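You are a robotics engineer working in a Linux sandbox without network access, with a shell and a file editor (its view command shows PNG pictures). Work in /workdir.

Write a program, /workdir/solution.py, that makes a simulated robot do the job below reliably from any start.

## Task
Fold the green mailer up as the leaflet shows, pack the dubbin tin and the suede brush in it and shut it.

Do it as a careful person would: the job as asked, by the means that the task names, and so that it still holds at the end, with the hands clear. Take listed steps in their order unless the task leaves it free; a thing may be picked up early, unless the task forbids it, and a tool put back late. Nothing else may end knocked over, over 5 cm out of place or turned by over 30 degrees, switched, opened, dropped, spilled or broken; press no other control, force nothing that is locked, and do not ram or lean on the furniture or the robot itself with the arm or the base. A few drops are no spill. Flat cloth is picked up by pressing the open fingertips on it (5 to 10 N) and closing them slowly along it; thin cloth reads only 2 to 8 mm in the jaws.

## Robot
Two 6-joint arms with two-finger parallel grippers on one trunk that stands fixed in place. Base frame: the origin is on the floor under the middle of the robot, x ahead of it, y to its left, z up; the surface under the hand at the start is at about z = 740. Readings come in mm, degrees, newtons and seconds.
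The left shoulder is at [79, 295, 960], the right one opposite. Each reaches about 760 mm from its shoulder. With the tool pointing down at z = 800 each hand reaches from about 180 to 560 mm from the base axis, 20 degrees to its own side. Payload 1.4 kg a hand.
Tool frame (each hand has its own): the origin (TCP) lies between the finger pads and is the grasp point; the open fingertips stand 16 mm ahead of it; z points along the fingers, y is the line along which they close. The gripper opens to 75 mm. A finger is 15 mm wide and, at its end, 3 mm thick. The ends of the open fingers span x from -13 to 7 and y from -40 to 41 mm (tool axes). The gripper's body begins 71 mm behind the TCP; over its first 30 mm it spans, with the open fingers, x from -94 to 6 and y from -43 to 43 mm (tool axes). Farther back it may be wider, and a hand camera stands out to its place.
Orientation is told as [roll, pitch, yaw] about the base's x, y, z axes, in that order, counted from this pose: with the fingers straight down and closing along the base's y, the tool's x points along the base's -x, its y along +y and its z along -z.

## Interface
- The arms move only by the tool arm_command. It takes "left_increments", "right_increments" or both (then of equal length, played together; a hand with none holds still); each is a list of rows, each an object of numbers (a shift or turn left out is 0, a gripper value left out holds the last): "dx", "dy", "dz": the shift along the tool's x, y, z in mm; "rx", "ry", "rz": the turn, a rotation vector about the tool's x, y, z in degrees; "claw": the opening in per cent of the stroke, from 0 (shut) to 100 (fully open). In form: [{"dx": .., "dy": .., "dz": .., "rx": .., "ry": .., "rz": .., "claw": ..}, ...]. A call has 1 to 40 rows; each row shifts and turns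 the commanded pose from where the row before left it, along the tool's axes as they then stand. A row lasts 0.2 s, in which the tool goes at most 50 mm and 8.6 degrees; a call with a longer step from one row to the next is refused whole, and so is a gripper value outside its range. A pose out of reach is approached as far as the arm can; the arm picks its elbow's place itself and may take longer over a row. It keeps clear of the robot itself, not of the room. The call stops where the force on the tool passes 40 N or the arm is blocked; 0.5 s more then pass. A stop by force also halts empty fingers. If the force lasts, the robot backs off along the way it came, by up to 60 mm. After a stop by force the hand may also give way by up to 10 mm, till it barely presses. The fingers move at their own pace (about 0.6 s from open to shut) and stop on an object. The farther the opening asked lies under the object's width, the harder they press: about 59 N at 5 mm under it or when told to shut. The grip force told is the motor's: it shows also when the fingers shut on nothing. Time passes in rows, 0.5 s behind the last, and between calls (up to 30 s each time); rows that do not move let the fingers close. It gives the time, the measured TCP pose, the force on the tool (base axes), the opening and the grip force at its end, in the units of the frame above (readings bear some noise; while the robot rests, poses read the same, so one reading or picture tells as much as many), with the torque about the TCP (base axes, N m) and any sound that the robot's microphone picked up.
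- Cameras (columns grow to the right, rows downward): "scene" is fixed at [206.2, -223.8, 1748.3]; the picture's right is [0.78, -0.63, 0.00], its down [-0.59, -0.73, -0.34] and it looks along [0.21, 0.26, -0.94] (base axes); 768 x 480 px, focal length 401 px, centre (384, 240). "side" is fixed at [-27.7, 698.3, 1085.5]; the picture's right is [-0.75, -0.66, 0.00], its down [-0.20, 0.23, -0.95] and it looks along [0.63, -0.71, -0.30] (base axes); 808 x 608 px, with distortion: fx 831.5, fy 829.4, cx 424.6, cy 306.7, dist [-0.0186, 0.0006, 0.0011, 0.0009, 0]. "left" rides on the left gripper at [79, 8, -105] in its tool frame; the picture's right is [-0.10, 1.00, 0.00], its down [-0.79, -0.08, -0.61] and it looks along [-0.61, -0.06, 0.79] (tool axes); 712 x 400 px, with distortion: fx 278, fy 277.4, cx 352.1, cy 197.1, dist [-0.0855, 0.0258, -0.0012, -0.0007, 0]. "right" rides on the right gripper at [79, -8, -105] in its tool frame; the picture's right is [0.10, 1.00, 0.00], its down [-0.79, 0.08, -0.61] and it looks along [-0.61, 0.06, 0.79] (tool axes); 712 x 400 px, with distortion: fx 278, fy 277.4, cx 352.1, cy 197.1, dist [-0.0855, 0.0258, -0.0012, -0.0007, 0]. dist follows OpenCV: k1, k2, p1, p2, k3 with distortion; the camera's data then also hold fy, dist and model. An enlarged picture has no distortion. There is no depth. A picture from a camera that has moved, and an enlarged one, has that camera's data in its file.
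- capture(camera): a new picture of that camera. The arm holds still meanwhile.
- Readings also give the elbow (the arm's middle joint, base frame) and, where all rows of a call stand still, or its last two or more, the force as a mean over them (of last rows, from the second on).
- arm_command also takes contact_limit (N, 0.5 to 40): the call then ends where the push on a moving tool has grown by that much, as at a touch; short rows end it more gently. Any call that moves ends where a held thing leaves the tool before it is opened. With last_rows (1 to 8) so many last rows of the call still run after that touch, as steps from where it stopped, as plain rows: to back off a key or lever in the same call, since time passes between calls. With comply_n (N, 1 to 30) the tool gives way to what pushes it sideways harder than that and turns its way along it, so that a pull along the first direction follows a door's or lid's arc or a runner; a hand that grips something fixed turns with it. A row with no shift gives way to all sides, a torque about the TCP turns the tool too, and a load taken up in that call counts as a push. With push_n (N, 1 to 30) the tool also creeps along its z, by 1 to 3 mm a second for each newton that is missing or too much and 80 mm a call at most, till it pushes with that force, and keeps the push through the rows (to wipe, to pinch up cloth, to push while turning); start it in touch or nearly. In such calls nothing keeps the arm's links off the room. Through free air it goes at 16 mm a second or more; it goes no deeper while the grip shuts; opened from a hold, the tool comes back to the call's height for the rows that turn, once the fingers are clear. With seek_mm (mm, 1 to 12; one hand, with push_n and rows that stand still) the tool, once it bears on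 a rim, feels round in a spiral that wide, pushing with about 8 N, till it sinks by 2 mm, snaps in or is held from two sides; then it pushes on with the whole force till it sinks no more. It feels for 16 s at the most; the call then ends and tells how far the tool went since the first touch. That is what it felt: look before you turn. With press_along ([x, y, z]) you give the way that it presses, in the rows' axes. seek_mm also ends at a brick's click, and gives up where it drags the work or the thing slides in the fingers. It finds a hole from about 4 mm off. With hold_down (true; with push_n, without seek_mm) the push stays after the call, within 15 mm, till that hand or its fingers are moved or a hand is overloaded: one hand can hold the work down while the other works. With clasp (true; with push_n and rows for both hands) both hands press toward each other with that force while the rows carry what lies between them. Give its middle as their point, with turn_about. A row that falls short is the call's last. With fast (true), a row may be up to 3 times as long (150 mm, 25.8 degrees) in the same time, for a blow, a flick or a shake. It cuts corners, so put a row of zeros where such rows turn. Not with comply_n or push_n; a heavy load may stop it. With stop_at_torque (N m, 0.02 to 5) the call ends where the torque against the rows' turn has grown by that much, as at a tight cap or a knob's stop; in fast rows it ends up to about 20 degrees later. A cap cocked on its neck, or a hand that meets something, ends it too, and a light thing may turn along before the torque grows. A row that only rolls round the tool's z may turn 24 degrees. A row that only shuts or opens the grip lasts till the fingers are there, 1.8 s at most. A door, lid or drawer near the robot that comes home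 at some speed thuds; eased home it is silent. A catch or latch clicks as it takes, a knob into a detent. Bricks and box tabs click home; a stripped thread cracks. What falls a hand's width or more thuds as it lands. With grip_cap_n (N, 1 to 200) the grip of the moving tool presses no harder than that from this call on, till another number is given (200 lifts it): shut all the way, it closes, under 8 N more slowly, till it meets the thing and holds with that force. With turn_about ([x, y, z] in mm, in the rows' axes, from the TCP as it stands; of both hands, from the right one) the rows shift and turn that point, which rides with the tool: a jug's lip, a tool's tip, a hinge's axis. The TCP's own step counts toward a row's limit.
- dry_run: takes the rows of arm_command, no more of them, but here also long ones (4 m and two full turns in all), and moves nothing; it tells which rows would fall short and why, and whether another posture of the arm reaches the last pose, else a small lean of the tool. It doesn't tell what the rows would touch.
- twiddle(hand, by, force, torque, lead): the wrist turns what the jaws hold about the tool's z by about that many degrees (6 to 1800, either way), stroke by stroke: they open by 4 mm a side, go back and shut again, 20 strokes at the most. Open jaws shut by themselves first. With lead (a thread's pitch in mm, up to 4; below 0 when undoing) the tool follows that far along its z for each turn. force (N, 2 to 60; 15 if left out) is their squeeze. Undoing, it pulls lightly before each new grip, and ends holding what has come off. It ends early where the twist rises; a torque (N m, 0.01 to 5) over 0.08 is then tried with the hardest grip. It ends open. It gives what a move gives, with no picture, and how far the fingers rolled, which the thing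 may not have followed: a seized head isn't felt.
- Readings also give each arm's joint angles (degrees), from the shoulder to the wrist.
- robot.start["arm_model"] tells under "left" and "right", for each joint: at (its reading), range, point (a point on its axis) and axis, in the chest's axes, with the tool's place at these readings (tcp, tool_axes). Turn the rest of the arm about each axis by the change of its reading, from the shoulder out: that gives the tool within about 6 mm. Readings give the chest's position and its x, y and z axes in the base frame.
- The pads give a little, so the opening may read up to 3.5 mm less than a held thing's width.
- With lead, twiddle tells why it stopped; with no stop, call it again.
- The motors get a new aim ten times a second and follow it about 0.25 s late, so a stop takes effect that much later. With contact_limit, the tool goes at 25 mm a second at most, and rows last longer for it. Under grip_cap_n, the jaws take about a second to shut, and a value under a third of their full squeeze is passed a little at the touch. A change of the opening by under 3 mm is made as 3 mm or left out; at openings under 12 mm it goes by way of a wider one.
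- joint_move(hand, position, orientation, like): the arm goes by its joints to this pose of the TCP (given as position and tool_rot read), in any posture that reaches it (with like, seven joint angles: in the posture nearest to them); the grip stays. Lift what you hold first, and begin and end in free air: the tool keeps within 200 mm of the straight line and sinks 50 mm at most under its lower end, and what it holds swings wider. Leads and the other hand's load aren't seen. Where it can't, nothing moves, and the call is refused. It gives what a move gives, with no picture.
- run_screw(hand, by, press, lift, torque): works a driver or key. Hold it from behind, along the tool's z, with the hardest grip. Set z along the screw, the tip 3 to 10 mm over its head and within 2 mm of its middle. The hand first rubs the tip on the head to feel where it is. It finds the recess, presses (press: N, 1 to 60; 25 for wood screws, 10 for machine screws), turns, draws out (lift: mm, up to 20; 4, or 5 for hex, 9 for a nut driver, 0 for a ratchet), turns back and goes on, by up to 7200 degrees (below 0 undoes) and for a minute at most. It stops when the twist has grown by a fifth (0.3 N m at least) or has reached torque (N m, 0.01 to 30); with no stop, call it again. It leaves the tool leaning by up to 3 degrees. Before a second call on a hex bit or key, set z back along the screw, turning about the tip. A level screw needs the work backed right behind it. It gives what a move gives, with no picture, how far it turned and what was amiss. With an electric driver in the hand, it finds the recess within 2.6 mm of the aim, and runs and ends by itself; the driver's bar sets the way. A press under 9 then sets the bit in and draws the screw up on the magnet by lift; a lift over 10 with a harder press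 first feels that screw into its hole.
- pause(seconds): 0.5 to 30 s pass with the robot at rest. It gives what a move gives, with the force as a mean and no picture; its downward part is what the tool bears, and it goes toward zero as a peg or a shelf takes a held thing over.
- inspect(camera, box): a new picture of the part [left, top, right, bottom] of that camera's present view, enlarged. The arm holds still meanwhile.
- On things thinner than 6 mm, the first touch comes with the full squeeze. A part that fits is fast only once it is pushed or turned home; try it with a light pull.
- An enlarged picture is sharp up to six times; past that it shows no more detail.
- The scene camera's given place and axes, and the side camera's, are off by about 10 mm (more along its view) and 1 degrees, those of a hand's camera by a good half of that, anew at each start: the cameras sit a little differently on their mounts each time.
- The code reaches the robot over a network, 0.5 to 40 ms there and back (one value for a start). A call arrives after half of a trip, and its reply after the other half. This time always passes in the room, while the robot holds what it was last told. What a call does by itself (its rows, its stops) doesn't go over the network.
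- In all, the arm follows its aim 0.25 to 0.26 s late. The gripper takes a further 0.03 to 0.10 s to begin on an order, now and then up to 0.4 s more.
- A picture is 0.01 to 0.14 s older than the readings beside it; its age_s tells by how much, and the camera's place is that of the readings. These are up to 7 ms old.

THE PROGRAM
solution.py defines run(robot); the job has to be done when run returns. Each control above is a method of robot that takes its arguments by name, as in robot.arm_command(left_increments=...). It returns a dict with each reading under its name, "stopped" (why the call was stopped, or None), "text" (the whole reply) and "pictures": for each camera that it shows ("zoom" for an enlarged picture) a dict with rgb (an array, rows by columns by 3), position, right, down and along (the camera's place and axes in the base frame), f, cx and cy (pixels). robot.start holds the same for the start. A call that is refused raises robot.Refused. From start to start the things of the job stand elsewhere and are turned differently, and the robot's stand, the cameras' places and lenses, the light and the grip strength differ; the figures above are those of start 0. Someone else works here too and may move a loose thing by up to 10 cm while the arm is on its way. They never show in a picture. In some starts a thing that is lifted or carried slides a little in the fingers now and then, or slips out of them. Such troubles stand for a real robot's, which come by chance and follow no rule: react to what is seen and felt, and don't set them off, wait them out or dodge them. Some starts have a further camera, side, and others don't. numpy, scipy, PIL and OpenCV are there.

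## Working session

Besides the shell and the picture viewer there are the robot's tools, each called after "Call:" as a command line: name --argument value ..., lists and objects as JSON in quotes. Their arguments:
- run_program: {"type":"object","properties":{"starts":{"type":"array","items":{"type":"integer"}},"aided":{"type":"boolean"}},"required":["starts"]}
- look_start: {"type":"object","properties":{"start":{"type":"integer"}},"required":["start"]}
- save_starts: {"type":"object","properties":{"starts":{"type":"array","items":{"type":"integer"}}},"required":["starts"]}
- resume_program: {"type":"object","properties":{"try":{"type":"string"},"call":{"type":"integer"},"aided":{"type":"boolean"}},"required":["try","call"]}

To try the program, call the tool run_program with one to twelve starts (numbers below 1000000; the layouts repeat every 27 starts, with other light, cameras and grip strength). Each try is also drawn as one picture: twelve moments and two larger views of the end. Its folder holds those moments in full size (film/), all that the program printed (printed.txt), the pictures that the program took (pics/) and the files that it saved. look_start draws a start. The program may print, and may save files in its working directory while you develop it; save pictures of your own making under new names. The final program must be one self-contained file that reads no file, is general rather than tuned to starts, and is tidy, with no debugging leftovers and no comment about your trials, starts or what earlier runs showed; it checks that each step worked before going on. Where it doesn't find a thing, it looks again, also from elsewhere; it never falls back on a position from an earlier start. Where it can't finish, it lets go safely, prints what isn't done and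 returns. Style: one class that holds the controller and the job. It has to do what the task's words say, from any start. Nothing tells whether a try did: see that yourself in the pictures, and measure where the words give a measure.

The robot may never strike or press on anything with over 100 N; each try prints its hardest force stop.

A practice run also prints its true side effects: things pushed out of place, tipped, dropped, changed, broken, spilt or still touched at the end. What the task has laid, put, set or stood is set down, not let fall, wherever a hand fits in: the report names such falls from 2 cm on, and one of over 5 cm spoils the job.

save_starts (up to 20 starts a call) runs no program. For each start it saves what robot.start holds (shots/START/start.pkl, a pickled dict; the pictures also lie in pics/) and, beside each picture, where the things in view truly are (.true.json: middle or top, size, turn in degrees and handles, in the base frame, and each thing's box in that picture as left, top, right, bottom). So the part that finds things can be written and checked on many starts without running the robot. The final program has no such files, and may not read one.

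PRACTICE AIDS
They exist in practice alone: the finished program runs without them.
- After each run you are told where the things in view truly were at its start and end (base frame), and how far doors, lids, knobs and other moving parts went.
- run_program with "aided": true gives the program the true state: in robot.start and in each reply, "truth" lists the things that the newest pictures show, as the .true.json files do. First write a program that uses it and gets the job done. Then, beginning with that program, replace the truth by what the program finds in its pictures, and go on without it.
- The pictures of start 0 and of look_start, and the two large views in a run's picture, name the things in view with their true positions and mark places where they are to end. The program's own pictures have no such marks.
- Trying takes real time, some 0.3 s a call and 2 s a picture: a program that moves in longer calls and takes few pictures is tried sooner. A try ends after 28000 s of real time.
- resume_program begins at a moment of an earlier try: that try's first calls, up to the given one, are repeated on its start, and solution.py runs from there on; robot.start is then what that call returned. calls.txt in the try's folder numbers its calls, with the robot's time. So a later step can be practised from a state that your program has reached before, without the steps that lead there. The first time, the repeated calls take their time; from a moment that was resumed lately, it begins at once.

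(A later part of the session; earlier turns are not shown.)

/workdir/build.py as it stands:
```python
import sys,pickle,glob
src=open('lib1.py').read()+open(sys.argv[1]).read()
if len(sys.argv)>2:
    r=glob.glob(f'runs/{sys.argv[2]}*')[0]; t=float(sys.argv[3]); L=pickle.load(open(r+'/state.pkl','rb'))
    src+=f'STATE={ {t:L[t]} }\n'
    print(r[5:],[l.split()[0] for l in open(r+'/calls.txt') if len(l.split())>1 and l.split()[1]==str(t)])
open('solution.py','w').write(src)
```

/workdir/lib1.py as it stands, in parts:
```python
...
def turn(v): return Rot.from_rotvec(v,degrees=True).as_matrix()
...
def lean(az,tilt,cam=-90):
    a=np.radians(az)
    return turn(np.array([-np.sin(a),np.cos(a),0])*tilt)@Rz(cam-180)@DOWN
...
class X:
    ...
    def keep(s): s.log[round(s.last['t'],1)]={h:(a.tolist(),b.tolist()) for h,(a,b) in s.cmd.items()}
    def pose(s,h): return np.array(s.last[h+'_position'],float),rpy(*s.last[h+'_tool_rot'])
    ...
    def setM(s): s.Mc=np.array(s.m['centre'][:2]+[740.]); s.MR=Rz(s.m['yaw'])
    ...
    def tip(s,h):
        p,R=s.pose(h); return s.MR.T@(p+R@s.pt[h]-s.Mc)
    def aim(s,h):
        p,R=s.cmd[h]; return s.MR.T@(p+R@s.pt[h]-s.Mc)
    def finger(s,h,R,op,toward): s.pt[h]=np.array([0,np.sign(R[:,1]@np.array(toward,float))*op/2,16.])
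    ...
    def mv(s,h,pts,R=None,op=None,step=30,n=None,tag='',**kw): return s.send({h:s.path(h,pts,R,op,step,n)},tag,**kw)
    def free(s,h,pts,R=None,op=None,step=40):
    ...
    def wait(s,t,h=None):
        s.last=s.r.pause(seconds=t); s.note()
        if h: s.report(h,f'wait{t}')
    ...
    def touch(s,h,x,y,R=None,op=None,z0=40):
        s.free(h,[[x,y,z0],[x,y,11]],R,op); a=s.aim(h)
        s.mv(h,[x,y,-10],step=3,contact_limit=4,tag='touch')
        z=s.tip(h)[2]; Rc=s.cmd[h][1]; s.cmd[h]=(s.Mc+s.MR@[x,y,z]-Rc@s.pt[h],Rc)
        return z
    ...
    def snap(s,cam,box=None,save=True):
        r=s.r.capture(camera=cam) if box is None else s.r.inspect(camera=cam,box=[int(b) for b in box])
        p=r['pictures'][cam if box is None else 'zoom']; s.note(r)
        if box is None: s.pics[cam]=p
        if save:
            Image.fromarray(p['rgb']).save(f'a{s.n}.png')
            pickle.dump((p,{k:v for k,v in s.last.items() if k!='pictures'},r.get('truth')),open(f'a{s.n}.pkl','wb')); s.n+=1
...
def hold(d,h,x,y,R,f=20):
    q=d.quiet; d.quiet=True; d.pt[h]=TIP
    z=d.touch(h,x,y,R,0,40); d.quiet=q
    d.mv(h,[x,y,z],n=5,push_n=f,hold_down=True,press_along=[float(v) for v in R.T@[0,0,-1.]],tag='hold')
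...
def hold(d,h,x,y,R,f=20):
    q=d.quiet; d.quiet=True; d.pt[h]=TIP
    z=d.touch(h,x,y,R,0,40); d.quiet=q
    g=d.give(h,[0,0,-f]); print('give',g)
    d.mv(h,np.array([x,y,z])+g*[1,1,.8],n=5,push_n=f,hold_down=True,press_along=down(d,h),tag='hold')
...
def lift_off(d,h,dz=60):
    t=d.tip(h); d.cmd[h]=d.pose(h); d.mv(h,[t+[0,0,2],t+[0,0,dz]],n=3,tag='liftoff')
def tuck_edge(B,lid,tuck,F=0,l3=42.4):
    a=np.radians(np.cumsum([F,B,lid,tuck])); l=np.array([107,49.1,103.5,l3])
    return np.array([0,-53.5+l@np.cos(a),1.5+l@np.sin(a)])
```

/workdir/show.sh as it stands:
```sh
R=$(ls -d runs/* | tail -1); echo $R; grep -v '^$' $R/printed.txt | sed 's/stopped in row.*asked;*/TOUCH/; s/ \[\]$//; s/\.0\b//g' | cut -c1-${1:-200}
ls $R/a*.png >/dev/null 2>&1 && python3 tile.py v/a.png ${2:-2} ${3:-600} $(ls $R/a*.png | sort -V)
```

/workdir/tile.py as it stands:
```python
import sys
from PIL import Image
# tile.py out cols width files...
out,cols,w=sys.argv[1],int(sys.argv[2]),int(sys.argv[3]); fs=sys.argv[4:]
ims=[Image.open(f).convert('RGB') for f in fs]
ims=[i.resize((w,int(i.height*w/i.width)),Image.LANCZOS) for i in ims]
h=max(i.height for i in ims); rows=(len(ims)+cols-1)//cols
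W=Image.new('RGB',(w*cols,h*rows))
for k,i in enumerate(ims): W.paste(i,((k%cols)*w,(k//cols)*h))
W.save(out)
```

```bash
cd /workdir; cat >> lib1.py <<'E'
def step1(d,h='right',o='left',cam=0):
    H=lean(-90,12,cam)
    d.free(o,[0,-72,80],H,0)
    d.snap(o,save=False); d.setM()
    R=lean(90,8,cam); d.finger(h,R,75,(0,1,0))
    d.free(h,[0,256,60],R,75); d.snap(h,save=False)
    z=d.touch(h,0,256,R,75); hold(d,o,0,-72,H,24); pre=30
    d.mv(h,[[0,256,z-1],[0,248.5-pre,z-1.5]],[R,lean(90,12,cam)],step=5,tag='load')
    d.mv(h,[tuck_edge(*w)+[0,-pre,z+1.5] for w in [(4,4,1),(8,9,2),(12,15,4),(14,21,5),(14,27,5),(14,32,5)]],n=2,tag='lift')
    d.mv(h,[tuck_edge(8,32,3)+[0,-5,0],tuck_edge(3,28,2)+[0,25,0],[0,300,80]],tag='off')
E
cat > e5.py <<'E'
def go(d):
    d.quiet=True; step1(d); d.quiet=False
    h='right'; d.snap(h,save=False); d.setM(); d.pt[h]=np.zeros(3); lid=d.A['lid']
    G=lambda F,B,lid,t=0,l3=24:(tuck_edge(B,lid,t,F,l3)+[20,0,0],turn([F+B+lid+t-90,0,0])@turn([0,25,0])@lean(0,0,0))
    p,R=G(0,0,lid,30-lid); p=G(0,0,lid)[0]+[0,0,5]
    d.free(h,[p-R[:,2]*70],R,60); d.mv(h,p,tag='onto'); d.mv(h,p,op=0,n=2,tag='grip',grip_cap_n=20); d.snap(h)
    for F in(15,30,45,55):
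        d.mv(h,*G(F,5,30,-F*.3),tag=f'F{F}')
    for F in(35,15,-2):
        d.mv(h,*G(F,0,30,-F*.2),tag=f'F{F}')
    lift_off(d,'left',40); hold(d,'left',0,5,lean(-90,25,0),22)
    for B in(15,30,50,70,85,95):
        d.mv(h,*G(0,B,32-B*.05,-B*.3),tag=f'B{B}')
    d.mv(h,*G(0,50,20,0),tag='back'); p,R=G(0,50,20,0)
    d.mv(h,p,op=50,n=2); d.mv(h,p-R[:,2]*60,tag='off'); d.snap(h)
E
python3 build.py e5.py
```

```text
(no output)
```

Call:
run_program --starts '[1]' --aided true

```text
start 1: the program ran to its end; ended at 61 s after 46 calls; force stops 0; side effects: care box is still touched; picture: runs/032_start1/film.png
truly, at the start (base frame, mm): green mailer middle [440.0, 87.0, 741.0], turned -177.0 degrees; dubbin tin middle [496.0, 318.0, 750.0], turned -97.0 degrees; green mailer inside top [440.0, 83.0, 743.0], turned -177.0 degrees; suede brush middle [582.0, -161.0, 752.0], turned -90.0 degrees; boot stud middle [458.0, -550.0, 870.0], turned -90.0 degrees; scrap tray middle [410.0, -415.0, 752.0], turned -90.0 degrees; worn stud middle [502.0, -550.0, 866.0], turned -90.0 degrees; green mailer tuck flap middle [453.0, -140.0, 741.0], turned to -0.0 degrees (shut 90.0, open 0.0); green mailer right lid wing middle [355.0, -74.0, 741.0], turned to 0.0 degrees (shut 90.0, open 0.0); green mailer right front ear middle [328.0, 157.0, 741.0], turned to -0.0 degrees (shut 90.0, open 0.0); green mailer lid middle [449.0, -67.0, 741.0], turned to -0.0 degrees (shut 90.0, open 0.0)
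truly, at the end (base frame, mm): green mailer middle [438.0, 85.0, 741.0], turned -176.0 degrees; dubbin tin middle [496.0, 318.0, 750.0], turned -97.0 degrees; green mailer inside top [438.0, 81.0, 743.0], turned -176.0 degrees; suede brush middle [582.0, -161.0, 752.0], turned -90.0 degrees; green mailer back wall middle [443.0, 12.0, 757.0], turned to 37.5 degrees (shut 90.0, open 0.0); green mailer tuck flap middle [449.0, -60.0, 884.0], turned to -6.2 degrees (shut 90.0, open 0.0); green mailer front wall middle [432.0, 162.0, 746.0], turned to 10.0 degrees (shut 90.0, open 0.0); green mailer left outer wall middle [551.0, 94.0, 742.0], turned to 0.6 degrees (shut 90.0, open 0.0); green mailer left back ear middle [551.0, 22.0, 756.0], turned to 0.0 degrees (shut 90.0, open 0.0); green mailer lid middle [447.0, -28.0, 819.0], turned to 28.5 degrees (shut 90.0, open 0.0); green mailer right outer wall middle [325.0, 76.0, 742.0], turned to 0.7 degrees (shut 90.0, open 0.0); green mailer left front ear middle [540.0, 170.0, 746.0], turned to 0.0 degrees (shut 90.0, open 0.0); green mailer left wall top middle [578.0, 96.0, 742.0], turned to -0.0 degrees (shut 90.0, open 0.0); green mailer right back ear middle [336.0, 5.0, 756.0], turned to 0.7 degrees (shut 90.0, open 0.0); green mailer right lid wing middle [352.0, -36.0, 820.0], turned to -0.0 degrees (shut 90.0, open 0.0); green mailer right front ear middle [324.0, 153.0, 746.0], turned to 0.0 degrees (shut 90.0, open 0.0)
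truly, parts that move: green mailer tuck flap turns from 90 (shut) to 0 (open) degrees: -0 at the start, -26.2 to 16.6 on the way, -6.2 at the end; green mailer right lid wing turns from 90 (shut) to 0 (open) degrees: 0 at the start, 0 to 0 on the way, -0 at the end; green mailer right front ear turns from 90 (shut) to 0 (open) degrees: -0 at the start, -0.2 to -0 on the way, 0 at the end; green mailer lid turns from 90 (shut) to 0 (open) degrees: -0 at the start, -0 to 44.5 on the way, 28.5 at the end; green mailer front wall turns from 90 (shut) to 0 (open) degrees: 0 at the start, 0 to 49.3 on the way, 10 at the end; green mailer left front ear turns from 90 (shut) to 0 (open) degrees: -0 at the start, -0.1 to -0 on the way, 0 at the end; green mailer left outer wall turns from 90 (shut) to 0 (open) degrees: -0 at the start, -0 to 3.3 on the way, 0.6 at the end; green mailer right outer wall turns from 90 (shut) to 0 (open) degrees: -0 at the start, -0 to 3.2 on the way, 0.7 at the end
```

```bash
cd /workdir; sh show.sh
```

```text
runs/032_start1
resync left [-0.9  0.9  5. ] [ 0.6  0.1 -0.4]
give [ -0.3 -10.  -19. ]
[28.1] onto r at 23 227 38.4 e(-3 -0 -3) F(6 7 8) op60 | lid=13 tuck=1 B=-1 M=(440,87,742,-177,0)  other -1 -1 25
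[33.2] grip r at 17 224 38.8 e(3 2 -4) F(-3 0 2) op2 | tuck=17 B=0  other -1 -3 25
[34.8] F15 r at 16 179 140.8 e(4 -0 2) F(0 0 -2) op2 | lid=29 tuck=-2 F=12 B=9 LO=2 RO=2 M=(440,88,752,-177,12)  other -0 -2 25
[36.5] F30 r at 16 140 192.5 e(4 -4 4) F(-3 1 -3) op2 | tuck=-4 F=24 B=10 LO=3 RO=3 M=(440,92,764,-177,25)  other -1 -3 25
[37.6] F45 r at 16 83 238.5 e(4 -2 0) F(0 3 -1) op3 | tuck=-9 F=40 M=(440,99,776,-176,41)  other -1 -3 26
[38.5] F55 r at 17 43 258.1 e(3 -4 0) F(2 4 -1) op3 | lid=30 tuck=-12 F=49 M=(439,105,783,-176,50)  other -1 -2 24
[39.8] F35 r at 17 137 201.5 e(3 -6 4) F(-3 0 0) op2 | lid=26 tuck=1 F=30 B=6 M=(440,93,768,-177,30)  other -1 -3 25
[41.1] F15 r at 18 193 129 e(2 -5 2) F(0 2 1) op2 | lid=23 tuck=5 F=14 B=2 M=(440,88,755,-177,14)  other -1 -4 24
[42.3] F-2 r at 19 220 53.8 e(1 -5 2) F(2 7 4) op2 | lid=21 tuck=10 F=0 B=0 LO=1 RO=1 M=(440,86,742,-177,0)  other -1 -3 24
[44] liftoff l at 0 -79 20.8 e(4 7 20) F(-1 -0 -2) op0 | lid=22 tuck=7 F=10 M=(439,90,743,-176,1) 
resync left [  2.3 -14.2  -9.4] [ 4.  -0.6 -1.2]
resync left [  2.4 -12.1  -8.3] [ 3.2  0.1 -0.4]
give [  8.9 -19.5 -26.6]
[51.4] hold l at -4 17 -1 e(13 -32 -15) F(-2 -11 30) op0 | lid=23 tuck=6 rbe=1 M=(438,89,741,-176,0) 
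[52.5] B15 r at 16 193 105.3 e(4 -3 -0) F(-1 -2 -4) op2 | lid=30 tuck=0 B=13 M=(438,88,741,-176,0)  other -2 -7 24
[53.4] B30 r at 17 164 133.6 e(3 -2 1) F(0 1 -2) op2 | lid=38 tuck=-6 B=22 M=(438,87,741,-176,0)  other -2 -6 22
[54.3] B50 r at 18 117 163.8 e(2 -2 -1) F(2 2 -1) op3 | lid=36 tuck=-10 B=42  other -1 -6 22
[55.2] B70 r at 19 62 176.9 e(1 -2 -3) F(3 3 1) op3 | lid=37 tuck=-16 B=61 M=(438,86,741,-175,0)  other -2 -5 21
[56.2] B85 r at 20 21 174.3 e(0 -2 -4) F(2 3 3) op3 | lid=38 tuck=-22 B=75  other -2 -4 21
[57.1] B95 r at 19 -5 168.4 e(1 -3 -7) F(2 3 4) op2 | lid=35 tuck=-26 B=88  right hand out of reach, approached as far as the arm can: row 1 (row  other -1 -6 21
[58.7] back r at 18 134 151.6 e(2 -5 7) F(-2 0 1) op2 | lid=44 tuck=0 B=28 M=(438,85,741,-176,0)  other -1 -7 21
[60]  r at 19 132 152 e(1 -4 7) F(-2 -1 -0) op50 | lid=28 tuck=-6 B=35  other -1 -5 22
[61.1] off r at 38 146 205.9 e(7 1 4) F(-1 -0 -2) op50 | B=38  other -1 -6 21
END lid=28 tuck=-6 F=10 B=38 rbe=1 LO=1 RO=1 M=(438,85,741,-176,0)
```

View /workdir/runs/032_start1/film.png

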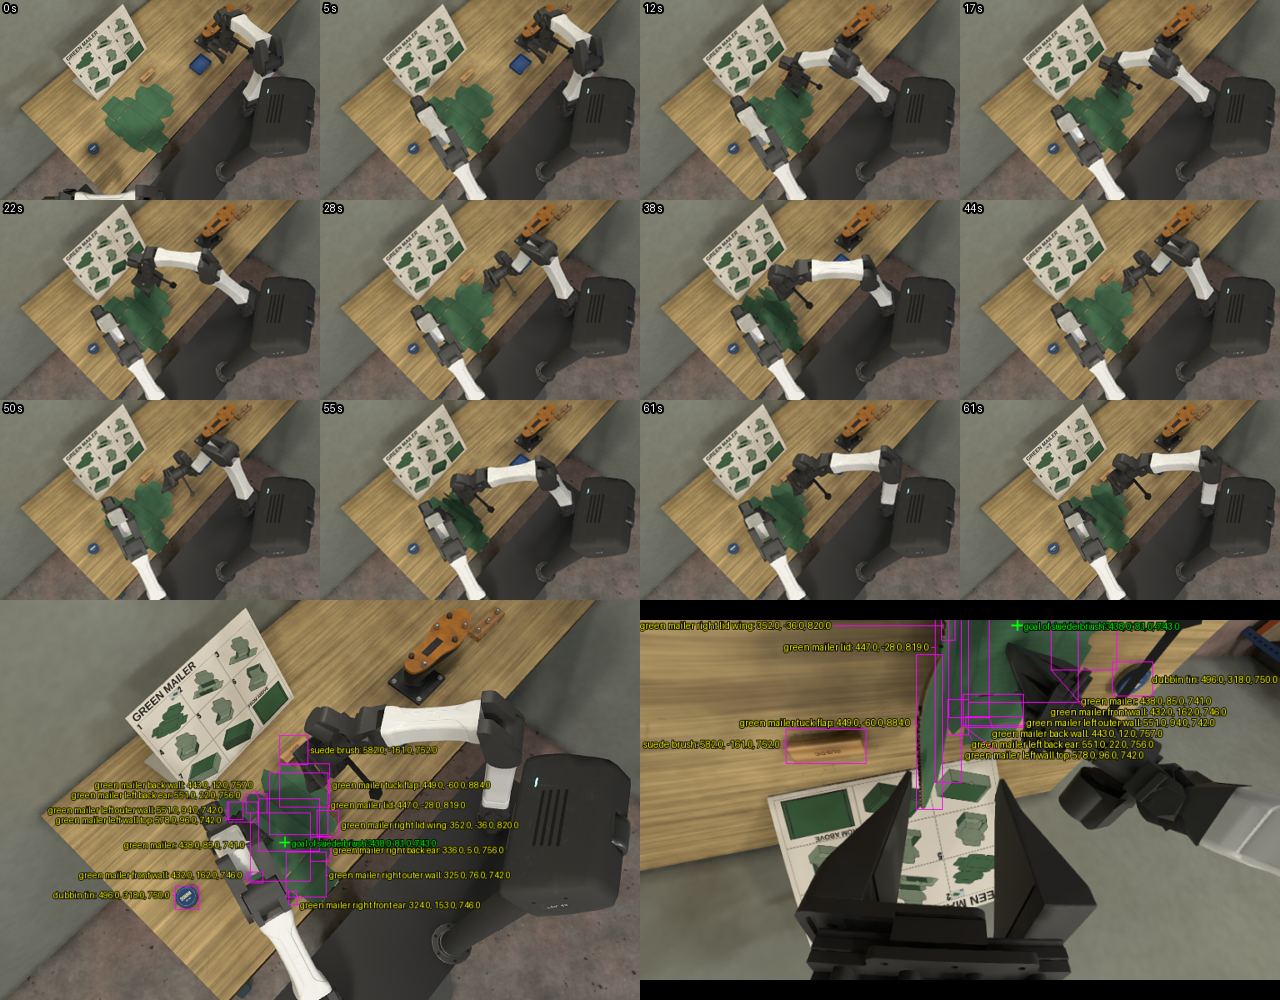

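```bash
cd /workdir
python3 - <<'E'
s=open('lib1.py').read()
s=s.replace("""    t=d.tip(h); d.cmd[h]=d.pose(h); d.mv(h,[t+[0,0,2],t+[0,0,dz]],n=3,tag='liftoff')""","""    q=d.quiet; d.quiet=True; t=d.tip(h); d.mv(h,[t+[0,0,-3],t+[0,0,dz]],n=3,tag='liftoff'); d.cmd[h]=d.pose(h); d.keep(); d.quiet=q""")
s+='''def sweep(d,h,hinge,out,R0,W,z=0,n=1,tag='sweep'):
    "W: (angle, radius, lean)"
    out=np.array([*out,0.]); hinge=np.array([*hinge,1.5+z]); up=np.array([0,0,1.]); ax=np.cross(up,out)
    d.mv(h,[hinge+(out*np.cos(np.radians(a))+up*np.sin(np.radians(a)))*r for a,r,t in W],[turn(ax*t)@R0 for a,r,t in W],step=10,tag=tag)
'''
open('lib1.py','w').write(s)
E
cat > e5.py <<'E'
def go(d):
    d.snap('right',save=False); d.setM(); lift_off(d,'left',70); h='left'; R0=lean(0,0,0); U=lean(-90,50,0)
    d.free(h,[[25,-100,80],[25,-120,50]],U,0); z=d.touch(h,25,-115,U,0)
    d.free('right',[[0,60,200],[0,10,120]],lean(90,25,0),0); hold(d,'right',0,10,lean(90,25,0),20); d.snap(h,save=False); d.setM()
    sweep(d,h,(25,-53.5),(0,-1),R0,[(0,55,50),(0,42,50),(15,39,50),(30,36,50)],z)
    sweep(d,h,(25,-53.5),(0,-1),R0,[(50,35,48),(70,35,45),(90,35,42),(110,35,40),(128,35,40)],z)
    d.mv(h,d.aim(h),n=5,push_n=6,tag='push'); a=d.tip(h); d.snap(h)
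    for t in (0.5,5,15,30,60):
        for i in range(int(np.ceil(t/30))): d.wait(min(t,30))
        b=d.aim(h); d.mv(h,[b+[0,-20,8],b+[0,-50,5]],tag=f'rel{t}')
        d.mv(h,[b+[0,-20,8],b],tag='again')
E
python3 build.py e5.py 032 61.1
```

```text
032_start1 ['45', '46']
```

```bash
cd /workdir; cat lib1.py; echo ------; cat e5.py; echo ------; cat build.py; cat show.sh
```

```text
import numpy as np, pickle
from PIL import Image
from scipy.spatial.transform import Rotation as Rot
np.set_printoptions(precision=1,suppress=True,linewidth=200)
DOWN=np.diag([-1.,1,-1]); HANDS=('left','right'); TIP=np.array([0,0,16.])
STIFF=np.array([250,300,300,18,25,8.]); JOINTS=[0,1,3,4,5,6]
def unit(v): v=np.array(v,float); return v/np.linalg.norm(v)
def turn(v): return Rot.from_rotvec(v,degrees=True).as_matrix()
def Rz(a): return turn([0,0,a])
def rotvec(R): return Rot.from_matrix(R).as_rotvec(degrees=True)
def rpy(*a): return Rot.from_euler('xyz',a,degrees=True).as_matrix()@DOWN
def torpy(R): return Rot.from_matrix(R@DOWN).as_euler('xyz',degrees=True)
def frame(z,x):
    z=unit(z); x=np.array(x,float); x=unit(x-z*(x@z)); return np.stack([x,np.cross(z,x),z],1)
def lean(az,tilt,cam=-90):
    a=np.radians(az)
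    return turn(np.array([-np.sin(a),np.cos(a),0])*tilt)@Rz(cam-180)@DOWN
def mR(R): return np.diag([-1.,1,1])@R@np.diag([1.,-1,1])
def proj(p,P):
    d=np.asarray(P,float)-p['position']; z=d@p['along']
    return np.stack([p['cx']+p['f']*(d@p['right'])/z,p['cy']+p['f']*(d@p['down'])/z],-1)
SHORT={'front wall':'F','back wall':'B','lid':'lid','tuck flap':'tuck','left front ear':'lfe','right front ear':'rfe','left back ear':'lbe','right back ear':'rbe','left outer wall':'LO','left wall top':'LT','left inner wall':'LI','right outer wall':'RO','right wall top':'RT','right inner wall':'RI','left lid wing':'lw','right lid wing':'rw'}
def arcy(c,r,a0,a1,n,x,sy,z0=1.5):
    r=np.broadcast_to(np.linspace(*r,n) if np.ndim(r) else r,n)
    return [[x,sy*(c+q*np.cos(np.radians(a))),z0+q*np.sin(np.radians(a))] for q,a in zip(r,np.linspace(a0,a1,n))]
def arcx(c,r,a0,a1,n,y,z0=1.5): return [[p[1],p[0],p[2]] for p in arcy(c,r,a0,a1,n,y,1,z0)]
class X:
    def __init__(s,robot,model=None):
        s.r=robot; s.last=robot.start; s.model=robot.start.get('arm_model') or AM
        s.cmd={h:s.pose(h) for h in HANDS}; s.pt={h:TIP for h in HANDS}; s.pics={}; s.A={}; s.shown={}; s.quiet=False; s.n=0; s.m=None
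        s.note(); s.log={}
        if 'STATE' in globals() and round(s.last['t'],1) in STATE: s.cmd={h:(np.array(a),np.array(b)) for h,(a,b) in STATE[round(s.last['t'],1)].items()}; print('restored')
    def keep(s): s.log[round(s.last['t'],1)]={h:(a.tolist(),b.tolist()) for h,(a,b) in s.cmd.items()}
    def pose(s,h): return np.array(s.last[h+'_position'],float),rpy(*s.last[h+'_tool_rot'])
    def note(s,r=None):
        T={t['name']:t for t in (r or s.last).get('truth',[])}; s.T=T
        s.m=T.get('green mailer',s.m)
        for k,v in SHORT.items():
            if 'green mailer '+k in T: s.A[v]=round(T['green mailer '+k]['now'])
    def setM(s): s.Mc=np.array(s.m['centre'][:2]+[740.]); s.MR=Rz(s.m['yaw'])
    def state(s,full=False):
        now=dict(s.A,M=(*[int(v) for v in s.m['centre']],int(s.m['yaw']),s.m['tilt']) if s.m else None)
        o=' '.join(f'{k}={v}' for k,v in now.items() if v!=(0 if full else s.shown.get(k,0))); s.shown=now; return o.replace(', ',',')
    def tip(s,h):
        p,R=s.pose(h); return s.MR.T@(p+R@s.pt[h]-s.Mc)
    def aim(s,h):
        p,R=s.cmd[h]; return s.MR.T@(p+R@s.pt[h]-s.Mc)
    def finger(s,h,R,op,toward): s.pt[h]=np.array([0,np.sign(R[:,1]@np.array(toward,float))*op/2,16.])
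    def path(s,h,pts,R=None,op=None,step=30,n=None):
        rows=[]
        if np.ndim(pts[0])==0: pts=[pts]
        for i,p in enumerate(pts):
            p0,R0=s.cmd[h]; R1=R0 if R is None else s.MR@(R[i] if isinstance(R,list) else R)
            a=p0+R0@s.pt[h]; b=s.Mc+s.MR@np.array(p,float); rv=rotvec(R0.T@R1)
            k=n or max(1,int(np.ceil(max(np.linalg.norm(b-a)/step,np.linalg.norm(rv)/7))))
            for j in range(1,k+1):
                Rj=R0@turn(rv*j/k); pj=a+(b-a)*j/k-Rj@s.pt[h]; pc,Rc=s.cmd[h]
                row=dict(zip(('dx','dy','dz','rx','ry','rz'),map(float,np.r_[Rc.T@(pj-pc),rv/k])))
                if op is not None: row['claw']=op/.75
                rows.append(row); s.cmd[h]=(pj,Rj)
        return rows
    def send(s,rows,tag='',**kw):
        n=max(map(len,rows.values()))
        for i in range(0,n,40):
            s.last=s.r.arm_command(**{h+'_increments':(r+[{'dx':0.}]*n)[:n][i:i+40] for h,r in rows.items()},**kw)
            if s.last['stopped']: break
        s.note()
        for h in rows:
            if not s.quiet or (s.last['stopped'] and 'contact_limit' not in kw): s.report(h,tag,len(rows)>1)
            if s.last['stopped']: s.cmd[h]=(s.pose(h)[0],s.cmd[h][1] if 'contact_limit' in kw else s.pose(h)[1])
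            if any(k.startswith(h+' hand out of reach') for k in s.last): s.cmd[h]=s.pose(h)
        s.keep()
        return s.last
    def mv(s,h,pts,R=None,op=None,step=30,n=None,tag='',**kw): return s.send({h:s.path(h,pts,R,op,step,n)},tag,**kw)
    def free(s,h,pts,R=None,op=None,step=40):
        "move in free air; resync if the hand did not arrive"
        q=s.quiet; s.quiet=True
        s.mv(h,pts,R,op,step); goal=s.aim(h); Rg=s.MR.T@s.cmd[h][1]
        for i in range(3):
            if np.linalg.norm(s.tip(h)-goal)<5 and np.linalg.norm(rotvec(s.pose(h)[1].T@s.MR@Rg))<1.8: break
            if i: print('resync',h,s.tip(h)-goal,rotvec(s.pose(h)[1].T@s.MR@Rg)); s.cmd[h]=s.pose(h)
            s.mv(h,[goal,goal,goal],Rg)
        s.quiet=q
    def report(s,h,tag='',both=False):
        f=lambda v:' '.join('%.0f'%x for x in v)
        a=s.tip(h); snd=[l[:70] for l in s.last['text'].split('\n') if not l.startswith(('t:','left_','right_','chest','stopped','left joints','right joints'))]; o=HANDS[h=='left']; Fo=s.MR.T@np.array(s.last[o+'_contact_force'])
        if np.linalg.norm(Fo)>4 and not both: snd.append('other '+f(Fo))
        print(f"[{s.last['t']}] {tag} {h[0]} at {f(a[:2])} {a[2]:.1f} e({f(s.aim(h)-a)}) F({f(s.MR.T@np.array(s.last[h+'_contact_force']))}) op{s.last[h+'_opening']:.0f} |",s.state(),(s.last['stopped'] or '')[:9],*snd)
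    def wait(s,t,h=None):
        s.last=s.r.pause(seconds=t); s.note()
        if h: s.report(h,f'wait{t}')
    def give(s,h,F):
        "shift of the command that makes the tool push with F (mailer axes)"
        m=s.model[h]; q=s.last[h+'_joint angles']; R=np.eye(3); t=np.array(s.last['chest position'],float); Jm=[]
        p,Q=s.pose(h); p=p+Q@s.pt[h]
        for i in JOINTS:
            ax=unit(m['axis'][i]); c=np.array(m['point'][i]); Jm.append(np.cross(R@ax,p-R@c-t))
            r=turn(ax*(q[i]-m['at'][i])); t=R@(c-r@c)+t; R=R@r
        Jm=np.array(Jm)@s.MR; F=np.array(F,float)
        return Jm.T@(Jm@F/STIFF/1000)+F*.05
    def touch(s,h,x,y,R=None,op=None,z0=40):
        s.free(h,[[x,y,z0],[x,y,11]],R,op); a=s.aim(h)
        s.mv(h,[x,y,-10],step=3,contact_limit=4,tag='touch')
        z=s.tip(h)[2]; Rc=s.cmd[h][1]; s.cmd[h]=(s.Mc+s.MR@[x,y,z]-Rc@s.pt[h],Rc)
        return z
    def press(s,h,f=15):
        s.mv(h,s.tip(h)+s.give(h,[0,0,-f]),n=3,tag='press')
    def snap(s,cam,box=None,save=True):
        r=s.r.capture(camera=cam) if box is None else s.r.inspect(camera=cam,box=[int(b) for b in box])
        p=r['pictures'][cam if box is None else 'zoom']; s.note(r)
        if box is None: s.pics[cam]=p
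        if save:
            Image.fromarray(p['rgb']).save(f'a{s.n}.png')
            pickle.dump((p,{k:v for k,v in s.last.items() if k!='pictures'},r.get('truth')),open(f'a{s.n}.pkl','wb')); s.n+=1
    def look(s,cam='side',P=(0,20,40),r=170):
        if cam not in s.pics: s.snap(cam,save=False)
        p=s.pics[cam]; W=s.Mc+s.MR@np.array(P,float); c=proj(p,W); k=r*p['f']/((W-p['position'])@p['along'])
        h,w=p['rgb'].shape[:2]; kx=k*w/h
        s.snap(cam,[max(0,c[0]-kx),max(0,c[1]-k),min(w,c[0]+kx),min(h,c[1]+k)])
def run(robot):
    d=X(robot)
    if d.m: d.setM()
    try: go(d)
    finally: pickle.dump(d.log,open('state.pkl','wb')); print('END',d.state(True)); print('\n'*3000)
AM= {'left': {'at': [15.23, 12.32, 0.0, 97.32, 70.07, 90.26, 14.8], 'range': [[-148.0, 173.0], [-88.0, 118.0], [0.0, 0.0], [2.0, 175.0], [-88.0, 88.0], [2.0, 178.0], [-118.0, 118.0]], 'point': [[60.0, 300.0, -40.9], [79.3, 294.7, 0.0], [79.3, 294.7, 0.0], [133.6, 279.9, 257.9], [375.7, 214.0, 232.1], [414.2, 203.6, 158.3], [376.3, 214.1, 122.8]], 'axis': [[0.0, 0.0, -1.0], [0.2627, 0.9649, 0.0], [0.0, 0.0, 0.0], [0.2627, 0.9649, 0.0], [0.2627, 0.9649, 0.0], [0.9649, -0.2627, 0.0053], [-0.0063, -0.003, 1.0]], 'slides': [False, False, False, False, False, False, False], 'tcp': [333.2, 214.8, -8.4], 'tool_axes': [[-1.0, 0.0076, -0.0063], [0.0075, 1.0, 0.0031], [0.0063, 0.003, -1.0]]}, 'right': {'at': [-21.62, 6.71, 0.0, 104.23, 69.56, 90.55, -21.11], 'range': [[-148.0, 173.0], [-88.0, 118.0], [0.0, 0.0], [2.0, 175.0], [-88.0, 88.0], [2.0, 178.0], [-118.0, 118.0]], 'point': [[60.0, -300.0, -40.9], [78.6, -307.3, 0.0], [78.6, -307.3, 0.0], [107.3, -318.7, 262.2], [339.9, -410.9, 230.7], [376.0, -425.3, 156.4], [338.9, -410.9, 121.4]], 'axis': [[0.0, 0.0, 1.0], [0.3685, 0.9296, 0.0], [0.0, 0.0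, 0.0], [0.3685, 0.9296, 0.0], [0.3685, 0.9296, 0.0], [-0.9296, 0.3685, 0.0085], [-0.0115, -0.0058, -0.9999]], 'slides': [False, False, False, False, False, False, False], 'tcp': [293.4, -411.3, -9.1], 'tool_axes': [[-0.9999, 0.009, 0.0114], [0.0089, 0.9999, -0.0059], [-0.0115, -0.0058, -0.9999]]}}
def slide(d,x,y,yaw,r=85,c=(0,0),f=5,tilt=14,lag=12):
    d.setM(); c0=d.Mc.copy(); yaw0=d.m['yaw']; da=(yaw-yaw0+180)%360-180
    d.Mc=np.array([0,0,740.]); d.MR=np.eye(3); d.pt={h:np.array([3,0,16.]) for h in HANDS}
    pc=c0-d.Mc+Rz(yaw0)@[*c,0]; P={}; R=lean(180,tilt,180); al=[float(v) for v in R.T@[0,0,-1.]]
    for h,s in zip(HANDS,(1,-1)):
        P[h]=pc+Rz(-da/2)@[0,s*r,0]
        d.free(h,[*P[h][:2],120],R,0)
    q=d.quiet; d.quiet=True
    for h in HANDS: P[h][2]=d.touch(h,*P[h][:2])
    d.send({h:d.path(h,P[h],n=3) for h in HANDS},'press',push_n=f,press_along=al); d.quiet=q
    n=int(max(abs(da)/5,np.hypot(x-c0[0],y-c0[1])/8))+1; a=np.array([*c0[:2],0]); b=np.array([x,y,0]); W={}
    for h in HANDS:
        w=[a+(b-a)*t+Rz(da*t)@(P[h]-a) for t in np.arange(0,n+1)/n]; W[h]=w[1:]+[w[-1]+unit(w[-1]-w[-2])*lag]
    d.send({h:d.path(h,W[h],n=1) for h in HANDS},'slide',push_n=f,press_along=al)
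    for h in HANDS: d.cmd[h]=(d.cmd[h][0]*[1,1,0]+d.pose(h)[0]*[0,0,1]-[0,0,5],d.cmd[h][1])
    d.quiet=True
    d.send({h:d.path(h,[d.tip(h)+[0,0,3],d.tip(h)+[0,0,110]],n=3) for h in HANDS},'up'); d.quiet=q
    d.setM(); d.pt={h:TIP for h in HANDS}
def hold(d,h,x,y,R,f=20):
    q=d.quiet; d.quiet=True; d.pt[h]=TIP
    z=d.touch(h,x,y,R,0,40); d.quiet=q
    d.mv(h,[x,y,z],n=5,push_n=f,hold_down=True,press_along=[float(v) for v in R.T@[0,0,-1.]],tag='hold')
def flift(d,h,hinge,out,L,R0,top=48,follow=.5,pre=15,op=75,gap=7):
    "friction-lift a flap; hinge: point on its crease, out: its direction, R0: upright hand"
    out=np.array([*out,0.]); hinge=np.array([*hinge,0.]); up=np.array([0,0,1.]); ax=np.cross(up,out)
    R=turn(ax*10)@R0; d.finger(h,R,op,out); q=d.quiet; d.quiet=True
    p=hinge+out*(L+gap); z=d.touch(h,*p[:2],R,op); d.quiet=q
    d.mv(h,[p+up*(z-1),hinge+out*(L-pre)+up*(z-1)],[R,turn(ax*13)@R0],step=5,tag=f'z{z:.1f} load')
    A=np.linspace(0,top,7)[1:]; dr=lambda a:out*np.cos(np.radians(a))+up*np.sin(np.radians(a))
    d.mv(h,[hinge+up*z+dr(a)*L-dr(a*follow)*pre for a in A],[turn(ax*(13-a*follow))@R0 for a in A],n=1,tag='lift')
    d.mv(h,[hinge+up*z+dr(top)*(L+6),hinge+up*z+dr(top*.7)*(L+14)],turn(ax*10)@R0,step=8,tag='off')
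    return z
def down(d,h): return [float(v) for v in d.cmd[h][1].T@[0,0,-1.]]
def hold(d,h,x,y,R,f=20):
    q=d.quiet; d.quiet=True; d.pt[h]=TIP
    z=d.touch(h,x,y,R,0,40); d.quiet=q
    g=d.give(h,[0,0,-f]); print('give',g)
    d.mv(h,np.array([x,y,z])+g*[1,1,.8],n=5,push_n=f,hold_down=True,press_along=down(d,h),tag='hold')
def raise_flap(d,h,hinge,out,L,R0,pre=15,gap=7,end=143,r2=None,then=None):
    out=np.array([*out,0.]); hinge=np.array([*hinge,0.]); up=np.array([0,0,1.]); ax=np.cross(up,out)
    Rt=lambda t:turn(ax*t)@R0
    dr=lambda a:out*np.cos(np.radians(a))+up*np.sin(np.radians(a))
    d.finger(h,Rt(10),75,out); q=d.quiet; d.quiet=True
    p=hinge+out*(L+gap); z=d.touch(h,*p[:2],Rt(10),75); d.quiet=q
    if then: then()
    d.mv(h,[p+up*(z-1),hinge+out*(L-pre)+up*(z-1)],[Rt(10),Rt(13)],step=5,tag=f'z{z:.1f} load')
    A=np.linspace(0,62,8)[1:]
    d.mv(h,[hinge+up*z+dr(a)*L-dr(a*.3)*pre*(1-a/100) for a in A],Rt(13),n=1,tag='lift')
    d.mv(h,d.aim(h)-up*3,op=25,n=4,tag='close'); d.finger(h,Rt(13),25,out)
    r=r2 or L-12; A=np.linspace(100,end,5)
    d.mv(h,[hinge+up*(z+1.5)+dr(a)*r+dr(a-90)*1.5 for a in A],[Rt(13+(a-100)*.4) for a in A],n=1,tag='over')
    return z
def chain(d,h,hinge,out,L,R0,top,pre=20,gap=7,then=None,da=4,grp=2):
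    out=np.array([*out,0.]); hinge=np.array([*hinge,0.]); up=np.array([0,0,1.]); ax=np.cross(up,out)
    Rt=lambda t:turn(ax*t)@R0
    dr=lambda a:out*np.cos(np.radians(a))+up*np.sin(np.radians(a))
    d.finger(h,Rt(8),75,out); q=d.quiet; d.quiet=True
    p=hinge+out*(L+gap); z=d.touch(h,*p[:2],Rt(8),75); d.quiet=q
    if then: then()
    d.mv(h,[p+up*(z-1),hinge+out*(L-pre)+up*(z-1.5)],[Rt(8),Rt(11)],step=5,tag=f'z{z:.1f} load')
    A=np.arange(da,top+1,da)
    for i in range(0,len(A),grp):
        d.mv(h,[hinge+up*z+dr(a)*(L-pre) for a in A[i:i+grp]],Rt(11),n=1,tag='lift')
    d.mv(h,[hinge+up*z+dr(top*.8)*(L-pre),hinge+up*z+dr(top*.6)*(L-5),hinge+up*z+dr(top*.5)*(L+20)],step=15,tag='off')
def lift_off(d,h,dz=60):
    q=d.quiet; d.quiet=True; t=d.tip(h); d.mv(h,[t+[0,0,-3],t+[0,0,dz]],n=3,tag='liftoff'); d.cmd[h]=d.pose(h); d.keep(); d.quiet=q
def tuck_edge(B,lid,tuck,F=0,l3=42.4):
    a=np.radians(np.cumsum([F,B,lid,tuck])); l=np.array([107,49.1,103.5,l3])
    return np.array([0,-53.5+l@np.cos(a),1.5+l@np.sin(a)])
def step1(d,h='right',o='left',cam=0):
    H=lean(-90,12,cam)
    d.free(o,[0,-72,80],H,0)
    d.snap(o,save=False); d.setM()
    R=lean(90,8,cam); d.finger(h,R,75,(0,1,0))
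    d.free(h,[0,256,60],R,75); d.snap(h,save=False)
    z=d.touch(h,0,256,R,75); hold(d,o,0,-72,H,24); pre=30
    d.mv(h,[[0,256,z-1],[0,248.5-pre,z-1.5]],[R,lean(90,12,cam)],step=5,tag='load')
    d.mv(h,[tuck_edge(*w)+[0,-pre,z+1.5] for w in [(4,4,1),(8,9,2),(12,15,4),(14,21,5),(14,27,5),(14,32,5)]],n=2,tag='lift')
    d.mv(h,[tuck_edge(8,32,3)+[0,-5,0],tuck_edge(3,28,2)+[0,25,0],[0,300,80]],tag='off')
def sweep(d,h,hinge,out,R0,W,z=0,n=1,tag='sweep'):
    "W: (angle, radius, lean)"
    out=np.array([*out,0.]); hinge=np.array([*hinge,1.5+z]); up=np.array([0,0,1.]); ax=np.cross(up,out)
    d.mv(h,[hinge+(out*np.cos(np.radians(a))+up*np.sin(np.radians(a)))*r for a,r,t in W],[turn(ax*t)@R0 for a,r,t in W],step=10,tag=tag)
------
def go(d):
    d.snap('right',save=False); d.setM(); lift_off(d,'left',70); h='left'; R0=lean(0,0,0); U=lean(-90,50,0)
    d.free(h,[[25,-100,80],[25,-120,50]],U,0); z=d.touch(h,25,-115,U,0)
    d.free('right',[[0,60,200],[0,10,120]],lean(90,25,0),0); hold(d,'right',0,10,lean(90,25,0),20); d.snap(h,save=False); d.setM()
    sweep(d,h,(25,-53.5),(0,-1),R0,[(0,55,50),(0,42,50),(15,39,50),(30,36,50)],z)
    sweep(d,h,(25,-53.5),(0,-1),R0,[(50,35,48),(70,35,45),(90,35,42),(110,35,40),(128,35,40)],z)
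    d.mv(h,d.aim(h),n=5,push_n=6,tag='push'); a=d.tip(h); d.snap(h)
    for t in (0.5,5,15,30,60):
        for i in range(int(np.ceil(t/30))): d.wait(min(t,30))
        b=d.aim(h); d.mv(h,[b+[0,-20,8],b+[0,-50,5]],tag=f'rel{t}')
        d.mv(h,[b+[0,-20,8],b],tag='again')
------
import sys,pickle,glob
src=open('lib1.py').read()+open(sys.argv[1]).read()
if len(sys.argv)>2:
    r=glob.glob(f'runs/{sys.argv[2]}*')[0]; t=float(sys.argv[3]); L=pickle.load(open(r+'/state.pkl','rb'))
    src+=f'STATE={ {t:L[t]} }\n'
    print(r[5:],[l.split()[0] for l in open(r+'/calls.txt') if len(l.split())>1 and l.split()[1]==str(t)])
open('solution.py','w').write(src)
R=$(ls -d runs/* | tail -1); echo $R; grep -v '^$' $R/printed.txt | sed 's/stopped in row.*asked;*/TOUCH/; s/ \[\]$//; s/\.0\b//g' | cut -c1-${1:-200}
ls $R/a*.png >/dev/null 2>&1 && python3 tile.py v/a.png ${2:-2} ${3:-600} $(ls $R/a*.png | sort -V)
```

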